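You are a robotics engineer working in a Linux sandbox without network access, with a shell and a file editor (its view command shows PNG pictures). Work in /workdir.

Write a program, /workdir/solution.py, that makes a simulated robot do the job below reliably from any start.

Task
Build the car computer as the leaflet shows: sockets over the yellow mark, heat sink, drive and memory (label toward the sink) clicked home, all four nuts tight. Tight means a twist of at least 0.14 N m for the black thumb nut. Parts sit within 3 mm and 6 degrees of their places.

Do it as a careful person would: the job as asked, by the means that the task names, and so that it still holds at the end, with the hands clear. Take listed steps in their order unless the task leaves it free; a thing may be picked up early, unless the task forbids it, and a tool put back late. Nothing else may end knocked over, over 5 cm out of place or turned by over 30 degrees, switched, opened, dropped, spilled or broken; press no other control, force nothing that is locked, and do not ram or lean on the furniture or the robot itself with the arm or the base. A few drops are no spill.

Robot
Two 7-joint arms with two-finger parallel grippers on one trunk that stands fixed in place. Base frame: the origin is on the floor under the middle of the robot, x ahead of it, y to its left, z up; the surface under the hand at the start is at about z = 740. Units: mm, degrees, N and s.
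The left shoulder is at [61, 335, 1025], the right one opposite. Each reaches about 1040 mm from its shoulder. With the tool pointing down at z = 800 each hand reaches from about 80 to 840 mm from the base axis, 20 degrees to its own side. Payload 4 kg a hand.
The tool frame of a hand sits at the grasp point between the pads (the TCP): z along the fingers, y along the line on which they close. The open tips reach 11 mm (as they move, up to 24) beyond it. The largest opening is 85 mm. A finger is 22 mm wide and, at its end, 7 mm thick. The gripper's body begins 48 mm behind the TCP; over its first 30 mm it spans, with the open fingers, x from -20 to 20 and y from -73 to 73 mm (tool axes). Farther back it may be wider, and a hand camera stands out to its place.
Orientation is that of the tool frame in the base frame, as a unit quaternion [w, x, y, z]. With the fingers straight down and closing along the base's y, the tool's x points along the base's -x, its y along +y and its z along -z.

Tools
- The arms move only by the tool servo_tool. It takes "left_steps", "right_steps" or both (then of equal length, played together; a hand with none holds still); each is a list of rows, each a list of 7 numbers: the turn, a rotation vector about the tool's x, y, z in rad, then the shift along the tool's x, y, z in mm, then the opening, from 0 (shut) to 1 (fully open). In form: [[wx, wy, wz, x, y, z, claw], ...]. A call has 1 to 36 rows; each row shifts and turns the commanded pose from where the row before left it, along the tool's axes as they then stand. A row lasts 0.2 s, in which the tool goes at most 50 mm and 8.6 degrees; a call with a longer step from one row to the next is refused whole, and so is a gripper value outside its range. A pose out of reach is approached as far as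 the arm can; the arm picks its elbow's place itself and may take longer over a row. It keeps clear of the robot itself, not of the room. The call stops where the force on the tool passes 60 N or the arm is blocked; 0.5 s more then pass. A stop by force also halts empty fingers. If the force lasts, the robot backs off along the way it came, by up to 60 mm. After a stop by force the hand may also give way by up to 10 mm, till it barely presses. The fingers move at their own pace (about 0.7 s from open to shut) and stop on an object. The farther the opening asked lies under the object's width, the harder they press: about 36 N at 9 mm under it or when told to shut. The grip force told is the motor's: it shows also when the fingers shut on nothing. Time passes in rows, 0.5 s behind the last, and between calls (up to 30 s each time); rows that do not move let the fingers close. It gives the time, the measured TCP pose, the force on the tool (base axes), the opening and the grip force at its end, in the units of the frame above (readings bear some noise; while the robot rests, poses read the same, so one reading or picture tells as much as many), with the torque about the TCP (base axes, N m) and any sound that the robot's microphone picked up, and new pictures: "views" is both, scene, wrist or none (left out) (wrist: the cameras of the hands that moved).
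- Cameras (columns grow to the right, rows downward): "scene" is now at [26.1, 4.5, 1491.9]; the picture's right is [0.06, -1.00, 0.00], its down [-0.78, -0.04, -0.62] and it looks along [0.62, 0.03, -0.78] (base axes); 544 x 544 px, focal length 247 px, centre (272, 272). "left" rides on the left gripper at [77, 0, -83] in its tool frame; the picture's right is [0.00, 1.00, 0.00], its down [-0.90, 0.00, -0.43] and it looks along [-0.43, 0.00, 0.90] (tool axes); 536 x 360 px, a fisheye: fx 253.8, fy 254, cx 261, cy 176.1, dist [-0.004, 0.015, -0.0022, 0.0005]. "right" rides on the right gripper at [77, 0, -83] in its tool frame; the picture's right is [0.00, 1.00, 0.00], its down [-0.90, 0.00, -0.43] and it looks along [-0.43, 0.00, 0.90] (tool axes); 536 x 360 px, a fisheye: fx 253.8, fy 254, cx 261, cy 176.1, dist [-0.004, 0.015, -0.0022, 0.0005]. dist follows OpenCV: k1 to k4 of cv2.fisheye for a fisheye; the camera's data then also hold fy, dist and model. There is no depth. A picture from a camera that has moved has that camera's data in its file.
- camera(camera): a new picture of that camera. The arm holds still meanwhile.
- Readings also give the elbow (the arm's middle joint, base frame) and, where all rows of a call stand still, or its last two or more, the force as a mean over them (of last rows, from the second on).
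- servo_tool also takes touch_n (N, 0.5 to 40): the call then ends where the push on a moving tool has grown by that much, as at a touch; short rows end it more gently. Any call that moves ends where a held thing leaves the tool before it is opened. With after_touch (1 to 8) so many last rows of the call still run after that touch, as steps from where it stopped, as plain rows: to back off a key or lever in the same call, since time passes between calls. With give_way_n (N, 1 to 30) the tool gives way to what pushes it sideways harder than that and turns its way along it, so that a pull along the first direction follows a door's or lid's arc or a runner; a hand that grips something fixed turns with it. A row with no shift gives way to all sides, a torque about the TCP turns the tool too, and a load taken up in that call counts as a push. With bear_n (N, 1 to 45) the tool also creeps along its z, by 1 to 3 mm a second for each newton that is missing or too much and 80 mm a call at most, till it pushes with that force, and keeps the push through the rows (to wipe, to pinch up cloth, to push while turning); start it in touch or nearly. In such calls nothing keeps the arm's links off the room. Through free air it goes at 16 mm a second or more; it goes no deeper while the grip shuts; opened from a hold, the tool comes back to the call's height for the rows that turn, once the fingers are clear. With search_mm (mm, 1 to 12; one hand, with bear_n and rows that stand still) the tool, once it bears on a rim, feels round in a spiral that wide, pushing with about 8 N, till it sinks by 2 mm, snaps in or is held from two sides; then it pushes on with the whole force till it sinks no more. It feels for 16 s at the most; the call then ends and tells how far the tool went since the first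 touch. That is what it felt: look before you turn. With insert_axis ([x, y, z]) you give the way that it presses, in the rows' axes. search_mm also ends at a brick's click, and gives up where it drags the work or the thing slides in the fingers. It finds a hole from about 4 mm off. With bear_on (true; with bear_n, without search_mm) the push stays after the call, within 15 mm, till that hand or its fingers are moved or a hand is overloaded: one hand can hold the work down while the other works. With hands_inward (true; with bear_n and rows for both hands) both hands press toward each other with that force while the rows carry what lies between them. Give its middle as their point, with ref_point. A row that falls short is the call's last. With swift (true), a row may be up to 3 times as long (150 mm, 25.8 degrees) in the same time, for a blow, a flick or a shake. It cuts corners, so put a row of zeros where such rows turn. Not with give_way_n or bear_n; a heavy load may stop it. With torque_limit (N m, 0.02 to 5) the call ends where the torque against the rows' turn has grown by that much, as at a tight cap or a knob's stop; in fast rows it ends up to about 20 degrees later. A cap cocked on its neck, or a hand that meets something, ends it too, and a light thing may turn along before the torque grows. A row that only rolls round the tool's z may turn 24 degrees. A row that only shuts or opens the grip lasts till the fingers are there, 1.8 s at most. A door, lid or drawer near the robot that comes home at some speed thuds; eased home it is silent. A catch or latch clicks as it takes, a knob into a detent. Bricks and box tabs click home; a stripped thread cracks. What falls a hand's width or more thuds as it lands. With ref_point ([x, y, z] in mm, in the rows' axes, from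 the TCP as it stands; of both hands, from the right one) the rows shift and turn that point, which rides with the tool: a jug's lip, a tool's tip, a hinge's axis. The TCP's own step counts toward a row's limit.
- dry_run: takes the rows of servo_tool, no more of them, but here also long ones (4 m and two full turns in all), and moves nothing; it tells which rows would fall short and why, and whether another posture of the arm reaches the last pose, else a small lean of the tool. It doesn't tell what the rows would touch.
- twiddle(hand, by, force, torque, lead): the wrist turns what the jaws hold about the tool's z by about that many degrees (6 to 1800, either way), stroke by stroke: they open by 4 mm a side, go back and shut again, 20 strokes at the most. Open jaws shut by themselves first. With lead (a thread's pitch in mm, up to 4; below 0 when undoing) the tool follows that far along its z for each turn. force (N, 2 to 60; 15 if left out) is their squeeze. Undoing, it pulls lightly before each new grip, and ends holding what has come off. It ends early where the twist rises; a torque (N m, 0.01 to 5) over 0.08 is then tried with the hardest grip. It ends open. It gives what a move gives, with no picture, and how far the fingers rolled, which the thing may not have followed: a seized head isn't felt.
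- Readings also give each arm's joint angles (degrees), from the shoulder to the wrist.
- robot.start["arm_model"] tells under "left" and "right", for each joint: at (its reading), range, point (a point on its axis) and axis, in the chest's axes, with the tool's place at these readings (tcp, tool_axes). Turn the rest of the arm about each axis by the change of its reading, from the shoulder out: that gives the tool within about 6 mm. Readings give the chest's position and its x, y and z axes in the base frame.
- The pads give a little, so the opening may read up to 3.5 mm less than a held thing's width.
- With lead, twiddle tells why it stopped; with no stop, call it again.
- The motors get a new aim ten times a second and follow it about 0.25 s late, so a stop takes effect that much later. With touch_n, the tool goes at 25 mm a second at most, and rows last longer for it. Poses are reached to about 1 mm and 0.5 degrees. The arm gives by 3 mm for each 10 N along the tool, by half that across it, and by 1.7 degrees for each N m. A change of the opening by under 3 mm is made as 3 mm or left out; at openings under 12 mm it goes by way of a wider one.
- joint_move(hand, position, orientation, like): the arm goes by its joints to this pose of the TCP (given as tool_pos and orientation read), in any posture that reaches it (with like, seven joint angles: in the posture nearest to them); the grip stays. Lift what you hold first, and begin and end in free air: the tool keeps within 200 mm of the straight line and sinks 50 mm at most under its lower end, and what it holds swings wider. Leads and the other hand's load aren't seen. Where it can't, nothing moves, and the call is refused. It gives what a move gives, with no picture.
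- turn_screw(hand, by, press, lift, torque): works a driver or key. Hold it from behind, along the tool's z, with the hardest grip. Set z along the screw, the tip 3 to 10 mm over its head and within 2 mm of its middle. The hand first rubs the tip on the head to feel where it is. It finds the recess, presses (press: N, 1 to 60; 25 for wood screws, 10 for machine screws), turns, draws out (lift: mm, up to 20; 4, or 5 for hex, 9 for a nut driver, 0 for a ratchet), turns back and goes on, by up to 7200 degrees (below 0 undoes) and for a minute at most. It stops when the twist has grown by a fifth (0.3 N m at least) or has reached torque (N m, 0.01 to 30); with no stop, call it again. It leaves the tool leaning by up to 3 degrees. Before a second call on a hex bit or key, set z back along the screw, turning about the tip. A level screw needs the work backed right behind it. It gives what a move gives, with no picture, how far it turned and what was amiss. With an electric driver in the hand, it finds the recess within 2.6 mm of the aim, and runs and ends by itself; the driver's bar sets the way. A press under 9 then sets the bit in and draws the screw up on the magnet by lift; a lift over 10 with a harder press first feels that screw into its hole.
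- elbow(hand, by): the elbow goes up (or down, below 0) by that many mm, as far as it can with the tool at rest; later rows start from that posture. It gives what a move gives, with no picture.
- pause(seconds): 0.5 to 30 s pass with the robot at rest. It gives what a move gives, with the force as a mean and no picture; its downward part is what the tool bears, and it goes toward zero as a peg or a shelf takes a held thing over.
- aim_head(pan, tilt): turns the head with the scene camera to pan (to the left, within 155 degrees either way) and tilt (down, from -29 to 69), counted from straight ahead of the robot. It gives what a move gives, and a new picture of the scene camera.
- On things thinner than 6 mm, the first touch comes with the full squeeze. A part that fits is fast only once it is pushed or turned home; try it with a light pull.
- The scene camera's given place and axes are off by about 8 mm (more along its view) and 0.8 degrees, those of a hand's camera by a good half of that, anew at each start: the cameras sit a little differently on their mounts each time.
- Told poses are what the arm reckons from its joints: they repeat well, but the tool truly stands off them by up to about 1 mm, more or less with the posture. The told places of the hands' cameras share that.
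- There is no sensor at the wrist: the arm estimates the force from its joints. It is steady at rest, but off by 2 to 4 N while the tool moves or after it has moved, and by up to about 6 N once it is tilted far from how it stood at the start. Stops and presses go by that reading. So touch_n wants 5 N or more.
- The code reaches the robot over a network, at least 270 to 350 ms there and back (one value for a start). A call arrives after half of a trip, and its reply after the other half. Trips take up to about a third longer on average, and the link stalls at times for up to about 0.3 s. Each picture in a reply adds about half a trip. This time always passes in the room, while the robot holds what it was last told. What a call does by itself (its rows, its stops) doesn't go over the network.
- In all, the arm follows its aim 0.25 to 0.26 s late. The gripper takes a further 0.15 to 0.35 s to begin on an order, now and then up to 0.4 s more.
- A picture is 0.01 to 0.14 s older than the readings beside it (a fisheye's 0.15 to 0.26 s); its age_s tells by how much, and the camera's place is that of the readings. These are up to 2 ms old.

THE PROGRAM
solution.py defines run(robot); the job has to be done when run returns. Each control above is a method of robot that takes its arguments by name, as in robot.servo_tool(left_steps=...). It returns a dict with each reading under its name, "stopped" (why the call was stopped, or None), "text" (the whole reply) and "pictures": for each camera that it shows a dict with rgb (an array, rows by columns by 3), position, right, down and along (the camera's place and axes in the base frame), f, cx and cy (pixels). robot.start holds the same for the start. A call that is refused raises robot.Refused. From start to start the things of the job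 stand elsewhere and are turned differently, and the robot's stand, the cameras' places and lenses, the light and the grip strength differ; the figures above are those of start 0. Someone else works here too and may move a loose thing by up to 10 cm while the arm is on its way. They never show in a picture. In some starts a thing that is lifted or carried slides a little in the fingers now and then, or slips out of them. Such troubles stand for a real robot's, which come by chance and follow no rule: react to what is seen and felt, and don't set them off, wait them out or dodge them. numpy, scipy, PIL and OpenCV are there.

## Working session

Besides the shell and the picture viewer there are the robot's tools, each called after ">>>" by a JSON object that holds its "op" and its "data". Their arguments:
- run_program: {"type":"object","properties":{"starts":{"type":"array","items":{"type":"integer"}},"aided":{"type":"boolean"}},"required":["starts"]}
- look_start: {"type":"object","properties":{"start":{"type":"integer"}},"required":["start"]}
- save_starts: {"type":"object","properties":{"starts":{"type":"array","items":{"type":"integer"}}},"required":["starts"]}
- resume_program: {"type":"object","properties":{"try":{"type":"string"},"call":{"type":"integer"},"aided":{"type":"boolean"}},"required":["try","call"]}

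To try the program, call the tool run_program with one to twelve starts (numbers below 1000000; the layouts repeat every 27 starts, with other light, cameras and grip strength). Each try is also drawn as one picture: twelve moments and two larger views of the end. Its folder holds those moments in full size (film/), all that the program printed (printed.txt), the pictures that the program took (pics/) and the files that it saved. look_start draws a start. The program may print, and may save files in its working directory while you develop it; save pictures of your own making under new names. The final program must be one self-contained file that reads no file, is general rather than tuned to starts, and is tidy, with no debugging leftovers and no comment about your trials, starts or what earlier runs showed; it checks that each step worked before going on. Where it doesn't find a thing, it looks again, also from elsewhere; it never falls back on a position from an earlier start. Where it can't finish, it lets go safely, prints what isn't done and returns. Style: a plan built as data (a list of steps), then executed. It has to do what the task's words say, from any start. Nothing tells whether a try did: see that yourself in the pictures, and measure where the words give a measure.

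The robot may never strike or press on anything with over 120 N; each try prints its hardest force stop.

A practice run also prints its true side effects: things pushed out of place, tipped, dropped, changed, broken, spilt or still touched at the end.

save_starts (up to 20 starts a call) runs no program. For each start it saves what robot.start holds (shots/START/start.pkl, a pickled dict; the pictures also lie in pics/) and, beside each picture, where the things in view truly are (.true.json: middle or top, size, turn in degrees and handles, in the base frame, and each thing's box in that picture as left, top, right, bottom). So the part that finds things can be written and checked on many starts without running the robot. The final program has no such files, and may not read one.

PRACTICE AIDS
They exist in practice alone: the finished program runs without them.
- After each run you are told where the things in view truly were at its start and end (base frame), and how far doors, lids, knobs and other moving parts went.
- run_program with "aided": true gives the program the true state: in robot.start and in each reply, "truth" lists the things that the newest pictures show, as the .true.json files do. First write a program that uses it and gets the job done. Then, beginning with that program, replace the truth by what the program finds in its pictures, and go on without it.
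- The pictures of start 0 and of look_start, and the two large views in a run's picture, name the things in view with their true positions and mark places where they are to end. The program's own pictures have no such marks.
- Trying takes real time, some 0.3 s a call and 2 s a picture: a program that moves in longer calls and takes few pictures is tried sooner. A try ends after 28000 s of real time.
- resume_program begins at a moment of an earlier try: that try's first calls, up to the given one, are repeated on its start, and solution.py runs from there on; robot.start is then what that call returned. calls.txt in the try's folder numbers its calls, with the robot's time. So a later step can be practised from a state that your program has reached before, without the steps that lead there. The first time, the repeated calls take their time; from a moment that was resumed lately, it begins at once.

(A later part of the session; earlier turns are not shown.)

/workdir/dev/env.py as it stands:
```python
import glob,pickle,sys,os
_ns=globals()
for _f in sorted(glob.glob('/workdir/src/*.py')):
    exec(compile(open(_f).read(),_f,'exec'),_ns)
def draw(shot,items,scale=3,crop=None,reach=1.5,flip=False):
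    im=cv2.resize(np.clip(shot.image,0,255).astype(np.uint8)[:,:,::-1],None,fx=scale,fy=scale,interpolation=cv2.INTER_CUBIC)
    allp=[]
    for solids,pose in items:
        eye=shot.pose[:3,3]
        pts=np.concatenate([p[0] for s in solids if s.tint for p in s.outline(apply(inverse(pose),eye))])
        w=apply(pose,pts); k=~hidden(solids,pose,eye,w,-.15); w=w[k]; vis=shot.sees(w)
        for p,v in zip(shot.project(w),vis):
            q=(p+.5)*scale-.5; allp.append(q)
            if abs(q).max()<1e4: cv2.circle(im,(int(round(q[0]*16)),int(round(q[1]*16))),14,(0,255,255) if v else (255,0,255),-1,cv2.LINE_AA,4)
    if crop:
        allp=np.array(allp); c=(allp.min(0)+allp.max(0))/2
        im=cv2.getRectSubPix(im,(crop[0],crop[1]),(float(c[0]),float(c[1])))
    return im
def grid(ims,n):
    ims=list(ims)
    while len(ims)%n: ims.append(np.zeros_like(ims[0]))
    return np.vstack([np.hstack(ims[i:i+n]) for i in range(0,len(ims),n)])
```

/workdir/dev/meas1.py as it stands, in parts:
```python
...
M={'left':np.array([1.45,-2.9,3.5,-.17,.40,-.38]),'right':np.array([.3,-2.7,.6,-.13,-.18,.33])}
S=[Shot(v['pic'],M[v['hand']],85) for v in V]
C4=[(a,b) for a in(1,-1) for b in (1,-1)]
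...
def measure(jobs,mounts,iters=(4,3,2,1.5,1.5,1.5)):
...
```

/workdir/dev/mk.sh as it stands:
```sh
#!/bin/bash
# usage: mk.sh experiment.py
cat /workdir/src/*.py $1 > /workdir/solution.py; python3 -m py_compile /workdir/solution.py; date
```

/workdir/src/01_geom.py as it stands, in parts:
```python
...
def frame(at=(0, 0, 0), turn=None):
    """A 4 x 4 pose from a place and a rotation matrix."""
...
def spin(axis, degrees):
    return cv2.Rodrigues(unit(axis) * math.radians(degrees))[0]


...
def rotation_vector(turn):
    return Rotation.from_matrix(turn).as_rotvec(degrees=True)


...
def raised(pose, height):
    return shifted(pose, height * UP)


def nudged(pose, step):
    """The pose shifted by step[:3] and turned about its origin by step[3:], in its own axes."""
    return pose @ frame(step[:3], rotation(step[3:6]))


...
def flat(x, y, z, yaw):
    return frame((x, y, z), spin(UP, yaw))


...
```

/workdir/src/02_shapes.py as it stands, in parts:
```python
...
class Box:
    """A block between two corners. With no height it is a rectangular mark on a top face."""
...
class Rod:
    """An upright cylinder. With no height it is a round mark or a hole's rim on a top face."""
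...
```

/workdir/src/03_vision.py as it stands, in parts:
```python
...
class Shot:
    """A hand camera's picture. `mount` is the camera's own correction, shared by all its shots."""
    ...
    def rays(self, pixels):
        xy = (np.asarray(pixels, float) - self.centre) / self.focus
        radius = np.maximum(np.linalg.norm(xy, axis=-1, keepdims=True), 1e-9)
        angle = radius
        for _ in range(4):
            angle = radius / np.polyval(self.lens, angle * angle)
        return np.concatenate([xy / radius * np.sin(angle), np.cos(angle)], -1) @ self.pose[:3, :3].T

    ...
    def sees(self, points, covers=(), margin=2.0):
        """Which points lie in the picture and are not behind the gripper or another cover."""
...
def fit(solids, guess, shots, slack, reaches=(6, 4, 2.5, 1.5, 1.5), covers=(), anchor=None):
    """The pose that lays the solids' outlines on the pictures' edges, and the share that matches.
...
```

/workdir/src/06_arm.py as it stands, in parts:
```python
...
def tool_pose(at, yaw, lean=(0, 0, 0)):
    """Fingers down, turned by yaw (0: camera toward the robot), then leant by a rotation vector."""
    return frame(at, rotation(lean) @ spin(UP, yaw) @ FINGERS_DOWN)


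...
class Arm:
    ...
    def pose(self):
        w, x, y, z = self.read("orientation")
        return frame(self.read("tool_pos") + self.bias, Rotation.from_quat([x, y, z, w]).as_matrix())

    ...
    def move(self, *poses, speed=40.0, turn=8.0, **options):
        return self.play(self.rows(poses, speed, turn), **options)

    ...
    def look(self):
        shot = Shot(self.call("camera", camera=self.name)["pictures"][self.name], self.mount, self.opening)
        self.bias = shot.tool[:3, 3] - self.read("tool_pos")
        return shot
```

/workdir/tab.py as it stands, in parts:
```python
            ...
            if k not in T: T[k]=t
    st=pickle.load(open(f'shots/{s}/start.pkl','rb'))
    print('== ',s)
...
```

```bash
cd /workdir; head -22 runs/006_start3/printed.txt | cut -c1-330; cat > dev/t.py <<'E'
import sys; sys.path.insert(0,'/workdir/dev')
from env import *
V=pickle.load(open('runs/006_start3/views.pkl','rb'))
ims=[]
for i in (0,2,3,5,7,8):
    s=Shot(V[i][0],np.zeros(6),V[i][1]); im=s.image[:,:,::-1].copy()
    uv=np.stack(np.meshgrid(np.arange(536),np.arange(360)),-1).reshape(-1,2)
    m=s.sees(s.pose[:3,3]+400*s.rays(uv),margin=0).reshape(360,536).astype(np.uint8)
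    im=np.clip(im*1.5,0,255).astype(np.uint8)
    cv2.drawContours(im,cv2.findContours(m,cv2.RETR_LIST,cv2.CHAIN_APPROX_NONE)[0],-1,(0,255,255))
    ims.append(im)
cv2.imwrite('v/a.png',grid(ims,3))
E
python3 dev/t.py
```

```text
{'stopped': None, 'text': 'every row is in reach', 'every row is in reach': '', 'truth': [{'name': 'computer base plate', 'centre': [588.0, 22.0, 789.0], 'size': [160.0, 136.0, 74.0], 'yaw': -90.0, 'tilt': 0, 'foot_top_z': [752.0, 826.0]}, {'name': 'main board', 'centre': [672.0, 222.0, 771.0], 'size': [128.0, 109.0, 18.0], 'yaw
{'stopped': None, 'text': 'right hand would fall short: row 1 (row 1: joint 6 at its end (1 is at the shoulder); short by 679.0 mm and 0.0 degrees; no clear posture reaches the last pose from here)', 'right hand would fall short': 'row 1 (row 1: joint 6 at its end (1 is at the shoulder); short by 679.0 mm and 0.0 degrees; no cle
t=11.0 [560.2, -90.0, 898.6] F=[0.2, 0.4, -0.3] T=[-0.02, 0.06, 0.24] w=85.0 gf=0.1 stop=None ["right joints allow a turn about the tool's z of: [190.0, -240.0]"] [ 21.1  40.9  -8.2  75.1   6.   64.7 -30. ] (array([ 25.98643707,  41.07993821,   0.        ,  74.11476845,
         0.11572698,  65.11197814, -26.26460411]), np.float64(145.00884218634485))
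t=12.3 [560.0, -89.9, 898.9] F=[0.1, 0.5, 0.0] T=[-0.01, 0.02, 0.26] w=85.0 gf=0.0 stop=None ["right joints allow a turn about the tool's z of: [190.0, -240.0]"]
t=13.6 [560.0, -89.9, 898.8] F=[0.0, 0.5, 0.1] T=[0.0, 0.02, 0.25] w=85.0 gf=0.1 stop=None ["right joints allow a turn about the tool's z of: [190.0, -240.0]"]
t=14.8 [559.7, -90.1, 900.2] F=[0.2, 0.0, 0.0] T=[0.05, 0.03, 0.23] w=85.0 gf=0.1 stop=None ["right joints allow a turn about the tool's z of: [190.0, -240.0]"] (np.float64(0.37416573867738046), np.float64(0.3623691192584635))
t=15.9 [559.7, -89.9, 900.1] F=[1.3, -0.1, -0.2] T=[0.04, 0.23, 0.17] w=85.0 gf=0.1 stop=None ["right joints allow a turn about the tool's z of: [190.0, -240.0]"] (np.float64(0.331662479035504), np.float64(0.5729530205541489))
t=17.0 [560.2, -90.9, 900.5] F=[1.2, 0.4, 0.5] T=[-0.05, 0.17, 0.1] w=85.0 gf=0.1 stop=None ["right joints allow a turn about the tool's z of: [190.0, -240.0]"] (np.float64(1.0488088481701652), np.float64(0.3623691192584635))
step .3 t=18.2 [560.1, -90.8, 900.1] F=[1.2, 0.3, 0.6] T=[-0.03, 0.19, 0.11] w=85.0 gf=0.1 stop=None ["right joints allow a turn about the tool's z of: [190.0, -240.0]"]
step .3 t=19.3 [561.3, -90.5, 900.3] F=[1.0, 0.3, 0.5] T=[-0.04, 0.12, 0.09] w=85.0 gf=0.0 stop=None ["right joints allow a turn about the tool's z of: [190.0, -240.0]"]
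step .3 t=20.4 [561.3, -90.5, 900.4] F=[1.0, 0.3, 0.6] T=[-0.03, 0.12, 0.1] w=85.0 gf=0.0 stop=None ["right joints allow a turn about the tool's z of: [190.0, -240.0]"]
step .3 t=21.4 [561.3, -90.5, 900.4] F=[1.0, 0.4, 0.5] T=[-0.04, 0.12, 0.09] w=85.0 gf=0.1 stop=None ["right joints allow a turn about the tool's z of: [190.0, -240.0]"]
step -.3 t=22.5 [561.3, -90.5, 900.4] F=[0.9, 0.3, 0.6] T=[-0.04, 0.11, 0.09] w=85.0 gf=0.0 stop=None ["right joints allow a turn about the tool's z of: [190.0, -240.0]"]
step -.3 t=23.6 [561.3, -90.5, 900.4] F=[0.9, 0.3, 0.5] T=[-0.05, 0.09, 0.1] w=85.0 gf=0.1 stop=None ["right joints allow a turn about the tool's z of: [190.0, -240.0]"]
step -.3 t=24.7 [561.3, -90.5, 900.4] F=[0.9, 0.5, 0.5] T=[-0.06, 0.1, 0.09] w=85.0 gf=0.0 stop=None ["right joints allow a turn about the tool's z of: [190.0, -240.0]"]
step -.3 t=25.9 [560.3, -90.7, 900.4] F=[0.7, 0.3, -0.3] T=[-0.11, 0.09, 0.09] w=85.0 gf=0.0 stop=None ["right joints allow a turn about the tool's z of: [190.0, -240.0]"]
before t=43.3 [689.5, -30.2, 789.8] F=[0.4, 0.8, -0.4] T=[0.07, 0.17, 0.15] w=0.0 gf=31.5 stop=None []
0 t=46.3 [689.5, -30.5, 775.7] F=[0.3, 1.1, 0.3] T=[-0.02, 0.33, 0.39] w=0.0 gf=31.9 stop=stopped in row 10 (right hand): the force on the tool changed by as much as was asked; the commanded pose now lies on the row's line, as far along as the tool got ["right joints allow a turn about the tool's z of: [160.0, -210.0]", "stopped
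after t=47.7 [689.7, -30.3, 775.7] F=[0.9, 1.4, -0.2] T=[-0.01, 0.33, 0.4] w=0.0 gf=32.3 stop=None []
before t=53.2 [690.2, -30.5, 789.8] F=[0.1, 1.6, -1.0] T=[-0.1, 0.19, 0.03] w=45.8 gf=0.1 stop=None []
46 t=56.1 [689.7, -30.6, 773.5] F=[0.8, -0.2, 2.5] T=[0.15, 0.2, 0.19] w=45.8 gf=0.0 stop=stopped in row 10 (right hand): the force on the tool changed by as much as was asked; the commanded pose now lies on the row's line, as far along as the tool got ["right joints allow a turn about the tool's z of: [160.0, -210.0]", "stopped
```

View /workdir/v/a.png

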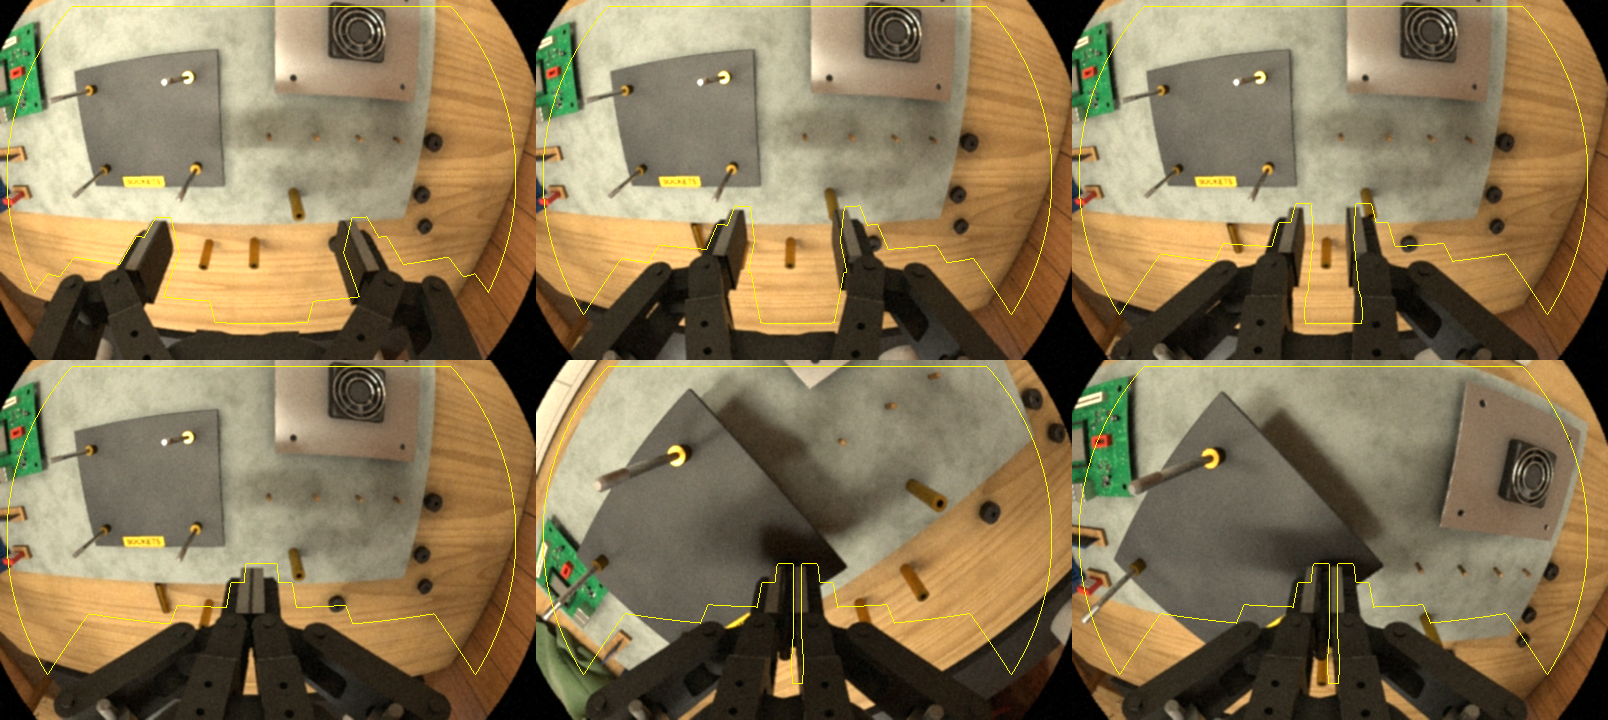

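```bash
cd /workdir; cat > dev/util.py <<'E'
import pickle
def short(r,h):
    t=[l[:200] for l in r['text'].split('\n') if not l.startswith(('left_','right_','chest','head','t:','stopped in','left joints','right joints'))]
    return f"t={r.get('t')} {r.get(h+'_tool_pos')} F={r.get(h+'_ft_force')} T={r.get(h+'_wrist_torque')} w={r.get(h+'_grip_width')} gf={r.get(h+'_finger_force')} stop={(r['stopped'] or '')[:170]} {t}"
E
cat > dev/e2.py <<'E'
def run(robot):
    rd=dict(robot.start); L=Arm(robot,'left',rd); R=Arm(robot,'right',rd); V=[]
    L.move(tool_pose((450,330,1000),160))
    def err(g): return np.r_[R.pose[:3,3]-g[:3,3],rotation_vector(R.pose[:3,:3]@g[:3,:3].T)].round(2).tolist()
    rng=np.random.default_rng(0)
    for name,off in (('direct',None),('small',[3,3,-3,1,1,1]),('big',[8,8,-8,3,3,3]),('decay',1),('up',[0,0,-15,0,0,0])):
        print(name)
        for k in range(3):
            g=tool_pose((560+rng.uniform(-50,50),-50+rng.uniform(-50,50),870),180+rng.uniform(-60,60))
            R.move(g); o=[err(g)]
            for i in range(4):
                if off is None: R.move(g)
                elif off==1: R.move(*[nudged(g,np.array([3,3,-3,1,1,1])*a) for a in (1,-.7,.5,-.35,.2,-.1,0)])
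                else: R.move(nudged(g,np.array(off,float)),g)
                o.append(err(g))
            R.move(raised(R.pose,-6),speed=2); o.append(err(raised(g,-6)))
            print(*[' '.join(f'{a:5.2f}' for a in e) for e in o],sep=' | ')
E
dev/mk.sh "dev/util.py dev/e2.py"
```

```text
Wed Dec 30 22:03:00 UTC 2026
```

>>> {"op": "run_program", "data": {"starts": [3], "aided": true}}

```text
start 3: the program ran to its end; ended at 159 s after 91 calls; force stops 0; side effects: none; picture: runs/007_start3/film.png
truly, at the start (base frame, mm): computer base plate middle [588.0, 22.0, 789.0], turned -90.0 degrees; main board middle [672.0, 222.0, 771.0], turned -90.0 degrees; top plate with fan middle [673.0, -178.0, 771.0], turned -90.0 degrees; brass spacer middle [510.0, -130.0, 774.0], turned 116.0 degrees; brass spacer middle [431.0, -29.0, 762.0], turned -175.0 degrees; brass spacer middle [440.0, 32.0, 746.0], turned -88.0 degrees; brass spacer middle [435.0, -87.0, 762.0], turned -145.0 degrees; blue heat sink middle [502.0, 334.0, 761.0], turned -135.0 degrees; blue memory card middle [568.0, 267.0, 768.0], turned -90.0 degrees; red flash drive middle [508.0, 267.0, 771.0], turned -90.0 degrees; black thumb nut middle [570.0, -296.0, 747.0], turned -33.0 degrees; black thumb nut middle [433.0, -191.0, 747.0], turned 140.0 degrees; black thumb nut middle [501.0, -298.0, 747.0], turned -121.0 degrees; black thumb nut middle [450.0, -322.0, 747.0], turned -29.0 degrees; grey work board middle [608.0, 22.0, 753.0], turned -90.0 degrees; computer leaflet middle [874.0, 28.0, 873.0], turned -92.0 degrees
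truly, at the end (base frame, mm): computer base plate middle [588.0, 22.0, 789.0], turned -90.0 degrees; main board middle [672.0, 222.0, 771.0], turned -90.0 degrees; top plate with fan middle [673.0, -178.0, 771.0], turned -90.0 degrees; brass spacer middle [510.0, -130.0, 774.0], turned 116.0 degrees; brass spacer middle [431.0, -29.0, 762.0], turned -175.0 degrees; brass spacer middle [440.0, 32.0, 746.0], turned -88.0 degrees; brass spacer middle [435.0, -87.0, 762.0], turned -145.0 degrees; blue heat sink middle [502.0, 334.0, 761.0], turned -135.0 degrees; blue memory card middle [568.0, 267.0, 768.0], turned -90.0 degrees; red flash drive middle [508.0, 267.0, 771.0], turned -90.0 degrees; black thumb nut middle [570.0, -296.0, 747.0], turned -33.0 degrees; black thumb nut middle [433.0, -191.0, 747.0], turned 140.0 degrees; black thumb nut middle [501.0, -298.0, 747.0], turned -121.0 degrees; black thumb nut middle [450.0, -322.0, 747.0], turned -29.0 degrees; grey work board middle [608.0, 22.0, 753.0], turned -90.0 degrees; green work shorts middle [582.0, 481.0, 773.0], its own corners (two of the hem, then the upper outer ends) [[572.0, 435.0, 741.0], [701.0, 444.0, 741.0], [700.0, 548.0, 745.0], [552.0, 574.0, 742.0]], the middle of its top edge [658.0, 501.0, 741.0], 18% lying open

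 0.06 -0.06 -0.10 -0.11 -0.03  0.10 |  0.16 -0.06  0.20  0.36 -0.03 -0.26 |  0.26 -0.06  0.70 -0.17  0.20 -0.01 | -0.34  0.04 -0.50 -0.17 -0.28  0.46 |  0.16 -0.16  0.60  0.08  0.14 -0.26 | -0.64  0.44 -0.50  0.06  0.25 -0.38
 0.23 -1.22  0.30 -0.10 -0.23 -0.16 | -0.17  0.38 -0.10  0.35 -0.10  0.18 |  0.23  0.28  0.30 -0.24  0.33  0.07 | -0.37 -0.12 -0.50  0.35 -0.21  0.07 | -0.07  0.88  1.00 -0.36  0.33 -0.16 | -0.27  0.48 -0.40 -0.47  0.32 -0.16
big
 0.63 -0.47  0.40  0.10 -0.05 -0.12 |  0.13  0.13  0.60  0.15 -0.21 -0.02 | -0.47 -0.07 -0.50 -0.15  0.21  0.55 | -0.27  0.53  0.20  0.19 -0.36 -0.37 |  0.73 -0.47  0.30 -0.36  0.06 -0.02 |  0.03 -0.17 -0.40 -0.36  0.06 -0.02
 0.67 -0.36 -0.10 -0.02  0.11  0.28 | -0.53 -0.46  0.80  0.47 -0.04 -0.28 |  0.57  0.44 -0.70 -0.23 -0.04  0.40 | -0.63  0.04  0.00 -0.11 -0.02 -0.53 |  0.37 -0.16  0.10  0.21  0.15  0.28 |  0.67 -0.06 -0.30  0.21  0.15  0.28
-0.44  0.23  0.60 -0.06  0.10  0.18 |  0.26 -0.07  0.40 -0.14 -0.21 -0.18 |  0.36 -0.57 -0.30  0.26  0.01 -0.18 | -0.34  0.63 -0.30 -0.26 -0.01 -0.18 |  0.56 -0.07  0.70  0.16 -0.04  0.34 | -0.24 -0.17 -0.60  0.26  0.01  0.49
decay
-0.18 -0.15 -0.10 -0.13  0.10 -0.11 |  0.62  0.45  0.00 -0.02  0.11  0.00 | -0.38 -0.75  0.20 -0.10 -0.13  0.13 | -0.08  0.05 -0.10  0.08  0.24 -0.34 |  0.02 -0.05  0.20  0.17 -0.32  0.13 |  0.02  0.25 -0.10  0.15 -0.21  0.13
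-0.44 -0.09  0.90 -0.04 -0.11 -0.26 |  0.06 -0.09 -0.30 -0.04 -0.11  0.10 | -0.04  0.11 -0.10 -0.17  0.19  0.25 | -0.04 -0.29  0.60  0.36 -0.02 -0.01 |  0.16 -0.09 -0.60 -0.15 -0.06 -0.26 | -0.24  0.01 -0.50 -0.21  0.09 -0.26
 0.75 -0.14 -0.20 -0.25 -0.07  0.17 | -0.45  0.66 -0.20  0.22 -0.05 -0.19 | -0.15  0.06  0.60 -0.11  0.02  0.17 |  0.25 -0.04  0.10  0.16  0.20 -0.07 | -0.45  0.26  0.10 -0.22  0.05 -0.07 | -0.05 -0.64  0.00 -0.22  0.05 -0.07
up
-0.18  0.15 -0.80 -0.05 -0.41 -0.13 |  0.42 -0.55  1.10  0.41  0.20  0.38 | -0.38  0.65 -0.30 -0.10  0.21 -0.13 |  0.12 -0.55  0.20 -0.11 -0.31 -0.13 |  0.42  0.85  0.20 -0.05  0.10  0.28 | -0.68  0.75 -0.90 -0.20  0.16  0.28
-0.18  0.15  0.70  0.47  0.03 -0.07 |  0.82 -0.55  0.40 -0.13 -0.09  0.06 | -0.38  0.05 -0.80 -0.02 -0.11  0.06 |  0.42 -0.45  0.50 -0.13 -0.09  0.06 | -0.08  0.05 -0.10  0.04  0.23 -0.41 |  0.22  0.35 -0.50 -0.07  0.25 -0.41
-0.63  0.31 -0.40 -0.20  0.25  0.26 |  0.17  0.31  1.50  0.43 -0.28  0.15 | -0.33  0.11 -1.20 -0.01 -0.11 -0.21 |  0.37 -0.49  1.00 -0.01 -0.11 -0.21 |  0.17  0.61 -1.00 -0.07  0.35  0.15 | -0.33 -0.09 -0.90 -0.07  0.35  0.15
```

```bash
cd /workdir; cat $(ls -d runs/* | tail -1)/printed.txt
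```

```text
direct
 0.50  0.62  0.80  0.11  0.20 -0.46 | -0.90 -0.88  0.50  0.20 -0.36  0.31 |  0.30  0.72  0.20 -0.36  0.06  0.31 |  0.20 -0.58 -0.50  0.21  0.15 -0.20 | -0.10  0.52 -0.30  0.21  0.15 -0.20 | -0.70 -0.08  0.40  0.11  0.20 -0.20
 0.45 -0.23 -0.60 -0.27 -0.50  0.16 | -0.45  0.47 -0.50  0.21  0.10  0.01 | -0.25 -0.03  0.40 -0.41  0.06  0.01 |  0.65 -0.03  0.20  0.16  0.20  0.01 | -0.35 -0.43  0.10  0.16  0.20  0.01 | -0.15 -0.13  0.10  0.16  0.20  0.01
-0.46  0.05  0.30  0.00  0.00 -0.08 |  0.54 -0.25 -0.80  0.01 -0.11  0.04 |  0.04  0.85  0.80  0.01 -0.23  0.04 | -0.56 -0.65 -0.40  0.01 -0.11  0.04 |  0.04  0.35 -0.50  0.01 -0.11  0.04 |  0.34  0.15 -0.50  0.01 -0.11  0.04
small
-0.11 -0.19 -0.10 -0.03  0.41 -0.07 |  0.29 -0.19  0.60 -0.33 -0.34  0.08 | -0.21  0.41 -0.20  0.20 -0.11 -0.23 |  0.19 -0.49  0.80  0.23  0.40  0.34 |  0.19 -0.29 -1.10 -0.27 -0.24 -0.33 | -0.01  0.01 -1.00 -0.21 -0.14 -0.33
 0.06 -0.06 -0.10 -0.11 -0.03  0.10 |  0.16 -0.06  0.20  0.36 -0.03 -0.26 |  0.26 -0.06  0.70 -0.17  0.20 -0.01 | -0.34  0.04 -0.50 -0.17 -0.28  0.46 |  0.16 -0.16  0.60  0.08  0.14 -0.26 | -0.64  0.44 -0.50  0.06  0.25 -0.38
 0.23 -1.22  0.30 -0.10 -0.23 -0.16 | -0.17  0.38 -0.10  0.35 -0.10  0.18 |  0.23  0.28  0.30 -0.24  0.33  0.07 | -0.37 -0.12 -0.50  0.35 -0.21  0.07 | -0.07  0.88  1.00 -0.36  0.33 -0.16 | -0.27  0.48 -0.40 -0.47  0.32 -0.16
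big
 0.63 -0.47  0.40  0.10 -0.05 -0.12 |  0.13  0.13  0.60  0.15 -0.21 -0.02 | -0.47 -0.07 -0.50 -0.15  0.21  0.55 | -0.27  0.53  0.20  0.19 -0.36 -0.37 |  0.73 -0.47  0.30 -0.36  0.06 -0.02 |  0.03 -0.17 -0.40 -0.36  0.06 -0.02
 0.67 -0.36 -0.10 -0.02  0.11  0.28 | -0.53 -0.46  0.80  0.47 -0.04 -0.28 |  0.57  0.44 -0.70 -0.23 -0.04  0.40 | -0.63  0.04  0.00 -0.11 -0.02 -0.53 |  0.37 -0.16  0.10  0.21  0.15  0.28 |  0.67 -0.06 -0.30  0.21  0.15  0.28
-0.44  0.23  0.60 -0.06  0.10  0.18 |  0.26 -0.07  0.40 -0.14 -0.21 -0.18 |  0.36 -0.57 -0.30  0.26  0.01 -0.18 | -0.34  0.63 -0.30 -0.26 -0.01 -0.18 |  0.56 -0.07  0.70  0.16 -0.04  0.34 | -0.24 -0.17 -0.60  0.26  0.01  0.49
decay
-0.18 -0.15 -0.10 -0.13  0.10 -0.11 |  0.62  0.45  0.00 -0.02  0.11  0.00 | -0.38 -0.75  0.20 -0.10 -0.13  0.13 | -0.08  0.05 -0.10  0.08  0.24 -0.34 |  0.02 -0.05  0.20  0.17 -0.32  0.13 |  0.02  0.25 -0.10  0.15 -0.21  0.13
-0.44 -0.09  0.90 -0.04 -0.11 -0.26 |  0.06 -0.09 -0.30 -0.04 -0.11  0.10 | -0.04  0.11 -0.10 -0.17  0.19  0.25 | -0.04 -0.29  0.60  0.36 -0.02 -0.01 |  0.16 -0.09 -0.60 -0.15 -0.06 -0.26 | -0.24  0.01 -0.50 -0.21  0.09 -0.26
 0.75 -0.14 -0.20 -0.25 -0.07  0.17 | -0.45  0.66 -0.20  0.22 -0.05 -0.19 | -0.15  0.06  0.60 -0.11  0.02  0.17 |  0.25 -0.04  0.10  0.16  0.20 -0.07 | -0.45  0.26  0.10 -0.22  0.05 -0.07 | -0.05 -0.64  0.00 -0.22  0.05 -0.07
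up
-0.18  0.15 -0.80 -0.05 -0.41 -0.13 |  0.42 -0.55  1.10  0.41  0.20  0.38 | -0.38  0.65 -0.30 -0.10  0.21 -0.13 |  0.12 -0.55  0.20 -0.11 -0.31 -0.13 |  0.42  0.85  0.20 -0.05  0.10  0.28 | -0.68  0.75 -0.90 -0.20  0.16  0.28
-0.18  0.15  0.70  0.47  0.03 -0.07 |  0.82 -0.55  0.40 -0.13 -0.09  0.06 | -0.38  0.05 -0.80 -0.02 -0.11  0.06 |  0.42 -0.45  0.50 -0.13 -0.09  0.06 | -0.08  0.05 -0.10  0.04  0.23 -0.41 |  0.22  0.35 -0.50 -0.07  0.25 -0.41
-0.63  0.31 -0.40 -0.20  0.25  0.26 |  0.17  0.31  1.50  0.43 -0.28  0.15 | -0.33  0.11 -1.20 -0.01 -0.11 -0.21 |  0.37 -0.49  1.00 -0.01 -0.11 -0.21 |  0.17  0.61 -1.00 -0.07  0.35  0.15 | -0.33 -0.09 -0.90 -0.07  0.35  0.15
```

```bash
cd /workdir; cat > dev/t.py <<'E'
import sys; sys.path.insert(0,'/workdir/dev')
from env import *
ims=[]
for s in (2,4,5,7,8,9,10,13,15,19,20,23):
    st=pickle.load(open(f'shots/{s}/start.pkl','rb'))
    im=st['pictures']['right' if s in(4,8,9,13,23) else 'left']['rgb'][::-1,::-1,::-1][60:,:].copy(); cv2.putText(im,str(s),(5,290),0,.8,(0,255,255),2); ims.append(im)
cv2.imwrite('v/a.png',grid(ims,3))
E
python3 dev/t.py
```

```text
(no output)
```

View /workdir/v/a.png

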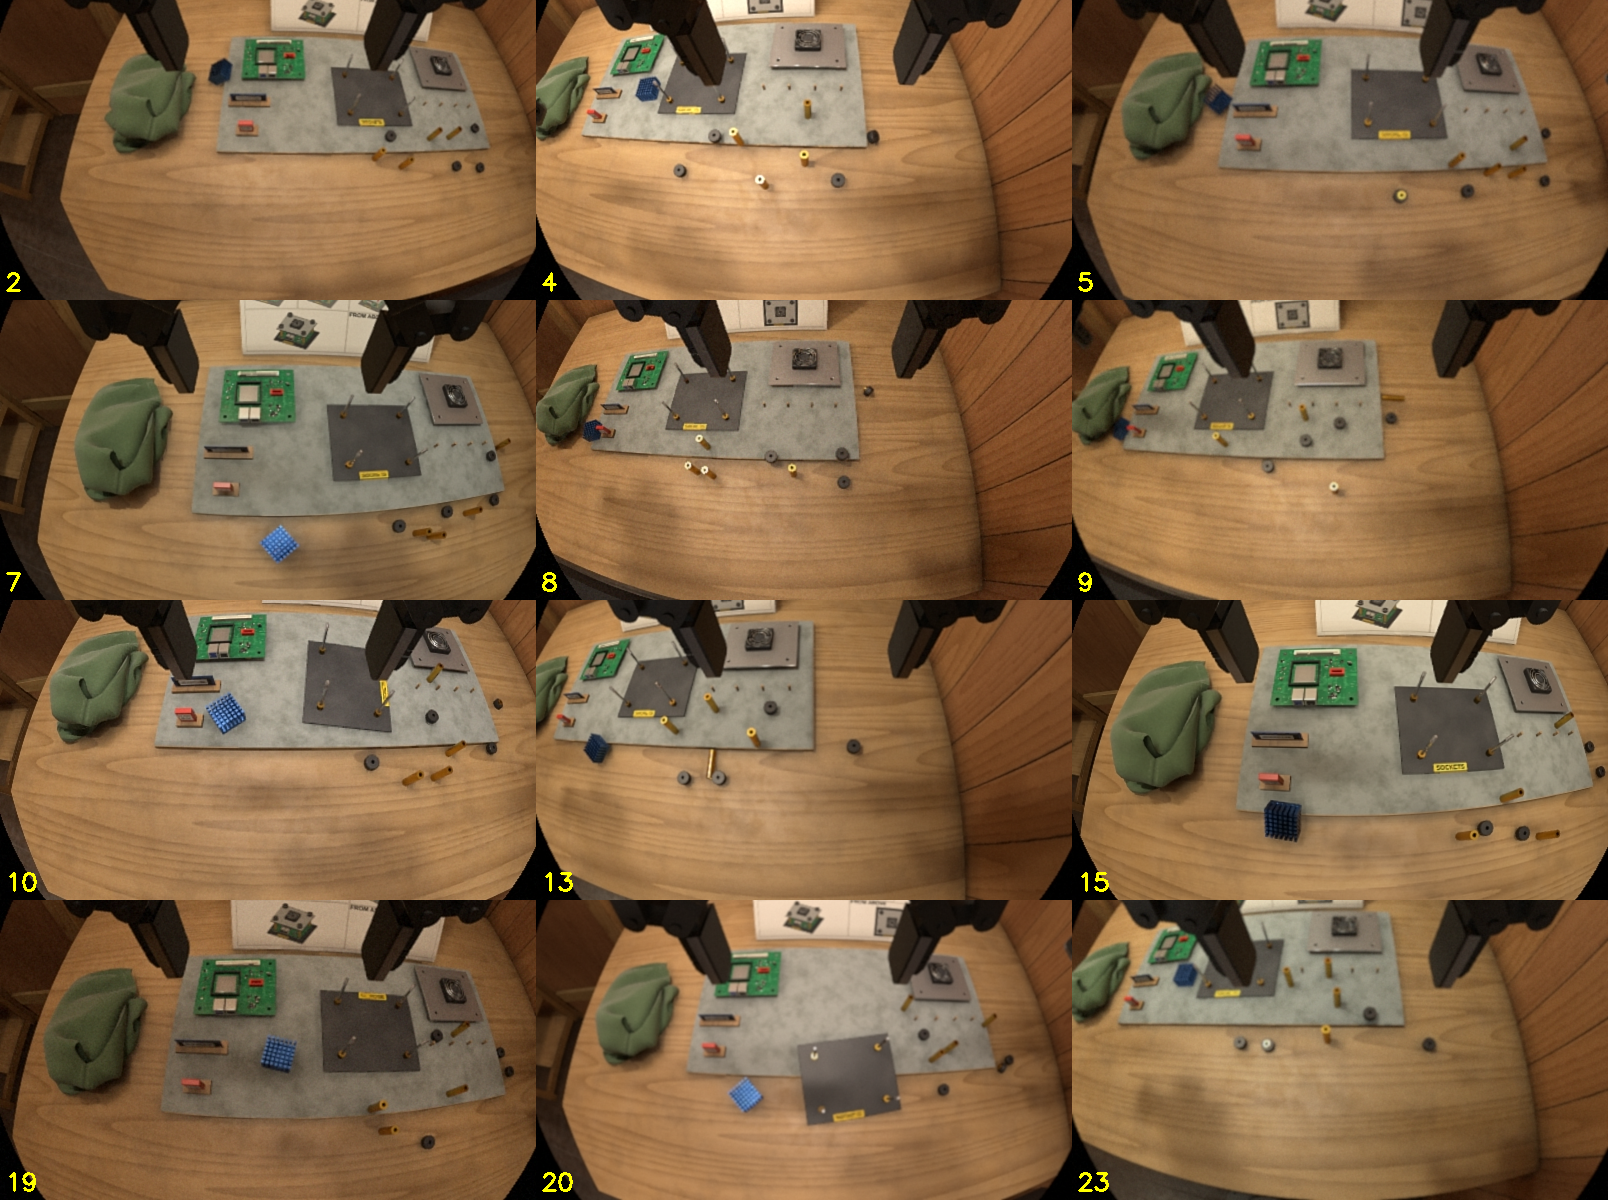

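```bash
cd /workdir; cat > dev/meas2.py <<'E'
import sys; sys.path.insert(0,'/workdir/dev')
from meas1 import *
m,PB,PA=pickle.load(open('dev/m1.pkl','rb'))
for h in m: M[h][:]=m[h]
def top(p): return [Box((-p['bx'],-p['by'],-p['t']),(p['bx'],p['by'],0),'any')]+[Rod(a*44,b*54,p['hr'],0,0,'dark') for a,b in C4]+[Box((-p['fh'],-p['fh'],0),(p['fh'],p['fh'],p['fz']),'dark')]
def sink(p): return [Box((-p['h'],-p['h'],0),(p['h'],p['h'],p['z0']),'blue'),Box((-p['g'],-p['g'],p['z0']),(p['g'],p['g'],p['z']),'blue')]
def nut(p): return [Rod(0,0,p['r'],p['c'],p['z'],'dark'),Rod(0,0,p['cr'],0,p['c'],'any'),Rod(0,0,p['hr'],p['z'],p['z'],'dark')]
def spacer(p): return [Rod(0,0,p['r'],0,p['z'],'brass'),Rod(0,0,p['hr'],p['z'],p['z'],'dark')]
def card(p): return [Box((-p['t'],-p['w'],7),(p['t'],p['w'],p['z']),'any'),Box((-p['hx'],-p['hy'],-1),(p['hx'],p['hy'],p['hz']),'brass')]
def work(p): return [Box((-p['x'],-p['y'],0),(p['x'],p['y'],0),'any')]+[Rod(p['px'],p['p0']+k*p['dp'],1.8,0,p['pz'],'brass') for k in range(4)]
J=[[top,dict(bx=58,by=70,t=3,hr=2.8,fh=20,fz=12),flat(790,-263,765,0),[S[i] for i in (37,38,41,30,31,32,33,25)],[]],
[sink,dict(h=20,z0=5,g=19.7,z=26),flat(626,125,751,154),[S[i] for i in (14,15,16,18,19,20,21)],[]],
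[nut,dict(r=11,c=4,z=15,cr=6,hr=2.5),flat(544,-217,740,0),[S[i] for i in (32,33,34,35,36)],['c','cr']],
[nut,dict(r=11,c=4,z=15,cr=6,hr=2.5),frame((544,-262,755),spin((1,0,0),180)),[S[i] for i in (32,33,34,35,36)],['z','hr']],
[spacer,dict(r=6,z=45,hr=2.5),flat(530,-162,740,0),[S[i] for i in (32,33,34,35,36)],[]],
[card,dict(t=1,w=34,z=30,hx=8,hy=38,hz=7),flat(685,182,752,0),[S[i] for i in (14,15,16,17,18,19,20,21)],[]],
[card,dict(t=4,w=12.5,z=35,hx=9,hy=17,hz=8),flat(625,182,752,0),[S[i] for i in (14,15,16,17,18,19,20,21)],[]],
[work,dict(x=140,y=300,px=-33,p0=-140,dp=-42,pz=12),flat(726,-63,752,0),[S[i] for i in (0,22,24,25,30,31,32,33,37,41)],['x','y']],
]
ims=[]
for j in J:
    j[2],q=fit(j[0](j[1]),j[2],j[3],[3,3,3,.5,.5,3],(8,6,4,3,2)); print(j[0].__name__,round(q,2),end=' ')
    measure([j],[],(5,3,2,1.5,1.5))
for j,i,sc in ((0,41,1.6),(1,20,2.5),(2,34,6),(3,32,4),(4,34,4),(5,14,2.5),(6,20,2.5),(7,37,1.3)):
    ims.append(draw(S[i],[(J[j][0](J[j][1]),J[j][2])],sc,(400,400)))
cv2.imwrite('v/a.png',grid(ims,4))
E
python3 dev/meas2.py
```

```text
top 0.53 median miss 0.415 {}
[ 789.93 -263.49  763.62] [ 0.2   0.08 -0.18] {'bx': 57.28, 'by': 70.08, 't': 3.87, 'hr': 2.31, 'fh': 23.82, 'fz': 12.94}
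sink 0.7 median miss 0.329 {}
[626.35 125.2  751.13] [  0.58  -0.28 153.97] {'h': 19.81, 'z0': 6.65, 'g': 19.92, 'z': 25.91}
nut 0.72 median miss 0.334 {}
[ 543.99 -216.73  739.1 ] [-0.07  0.65 -3.14] {'r': 10.76, 'c': 4.0, 'z': 15.06, 'cr': 6.0, 'hr': 2.71}
nut 0.82 median miss 0.355 {}
[ 544.2  -262.11  754.32] [-178.34    5.18    2.37] {'r': 10.76, 'c': 4.51, 'z': 15.0, 'cr': 5.8, 'hr': 2.5}
spacer 0.73 median miss 0.335 {}
[ 530.08 -161.37  739.27] [ 0.04  0.38 -1.92] {'r': 5.88, 'z': 45.22, 'hr': 2.6}
card 0.48 median miss 0.353 {}
[685.75 181.93 751.14] [-0.27 -1.41 -0.1 ] {'t': 1.2, 'w': 33.55, 'z': 30.95, 'hx': 9.88, 'hy': 40.05, 'hz': 6.23}
card 0.51 median miss 0.345 {}
[625.38 182.13 752.09] [ 0.01 -0.15  0.09] {'t': 3.82, 'w': 12.22, 'z': 35.12, 'hx': 10.0, 'hy': 20.04, 'hz': 6.39}
work 0.31 median miss 0.388 {}
[725.42 -63.19 750.55] [ 0.01  0.09 -0.16] {'x': 140.0, 'y': 300.0, 'px': -35.09, 'p0': -124.99, 'dp': -45.02, 'pz': 12.3}
```

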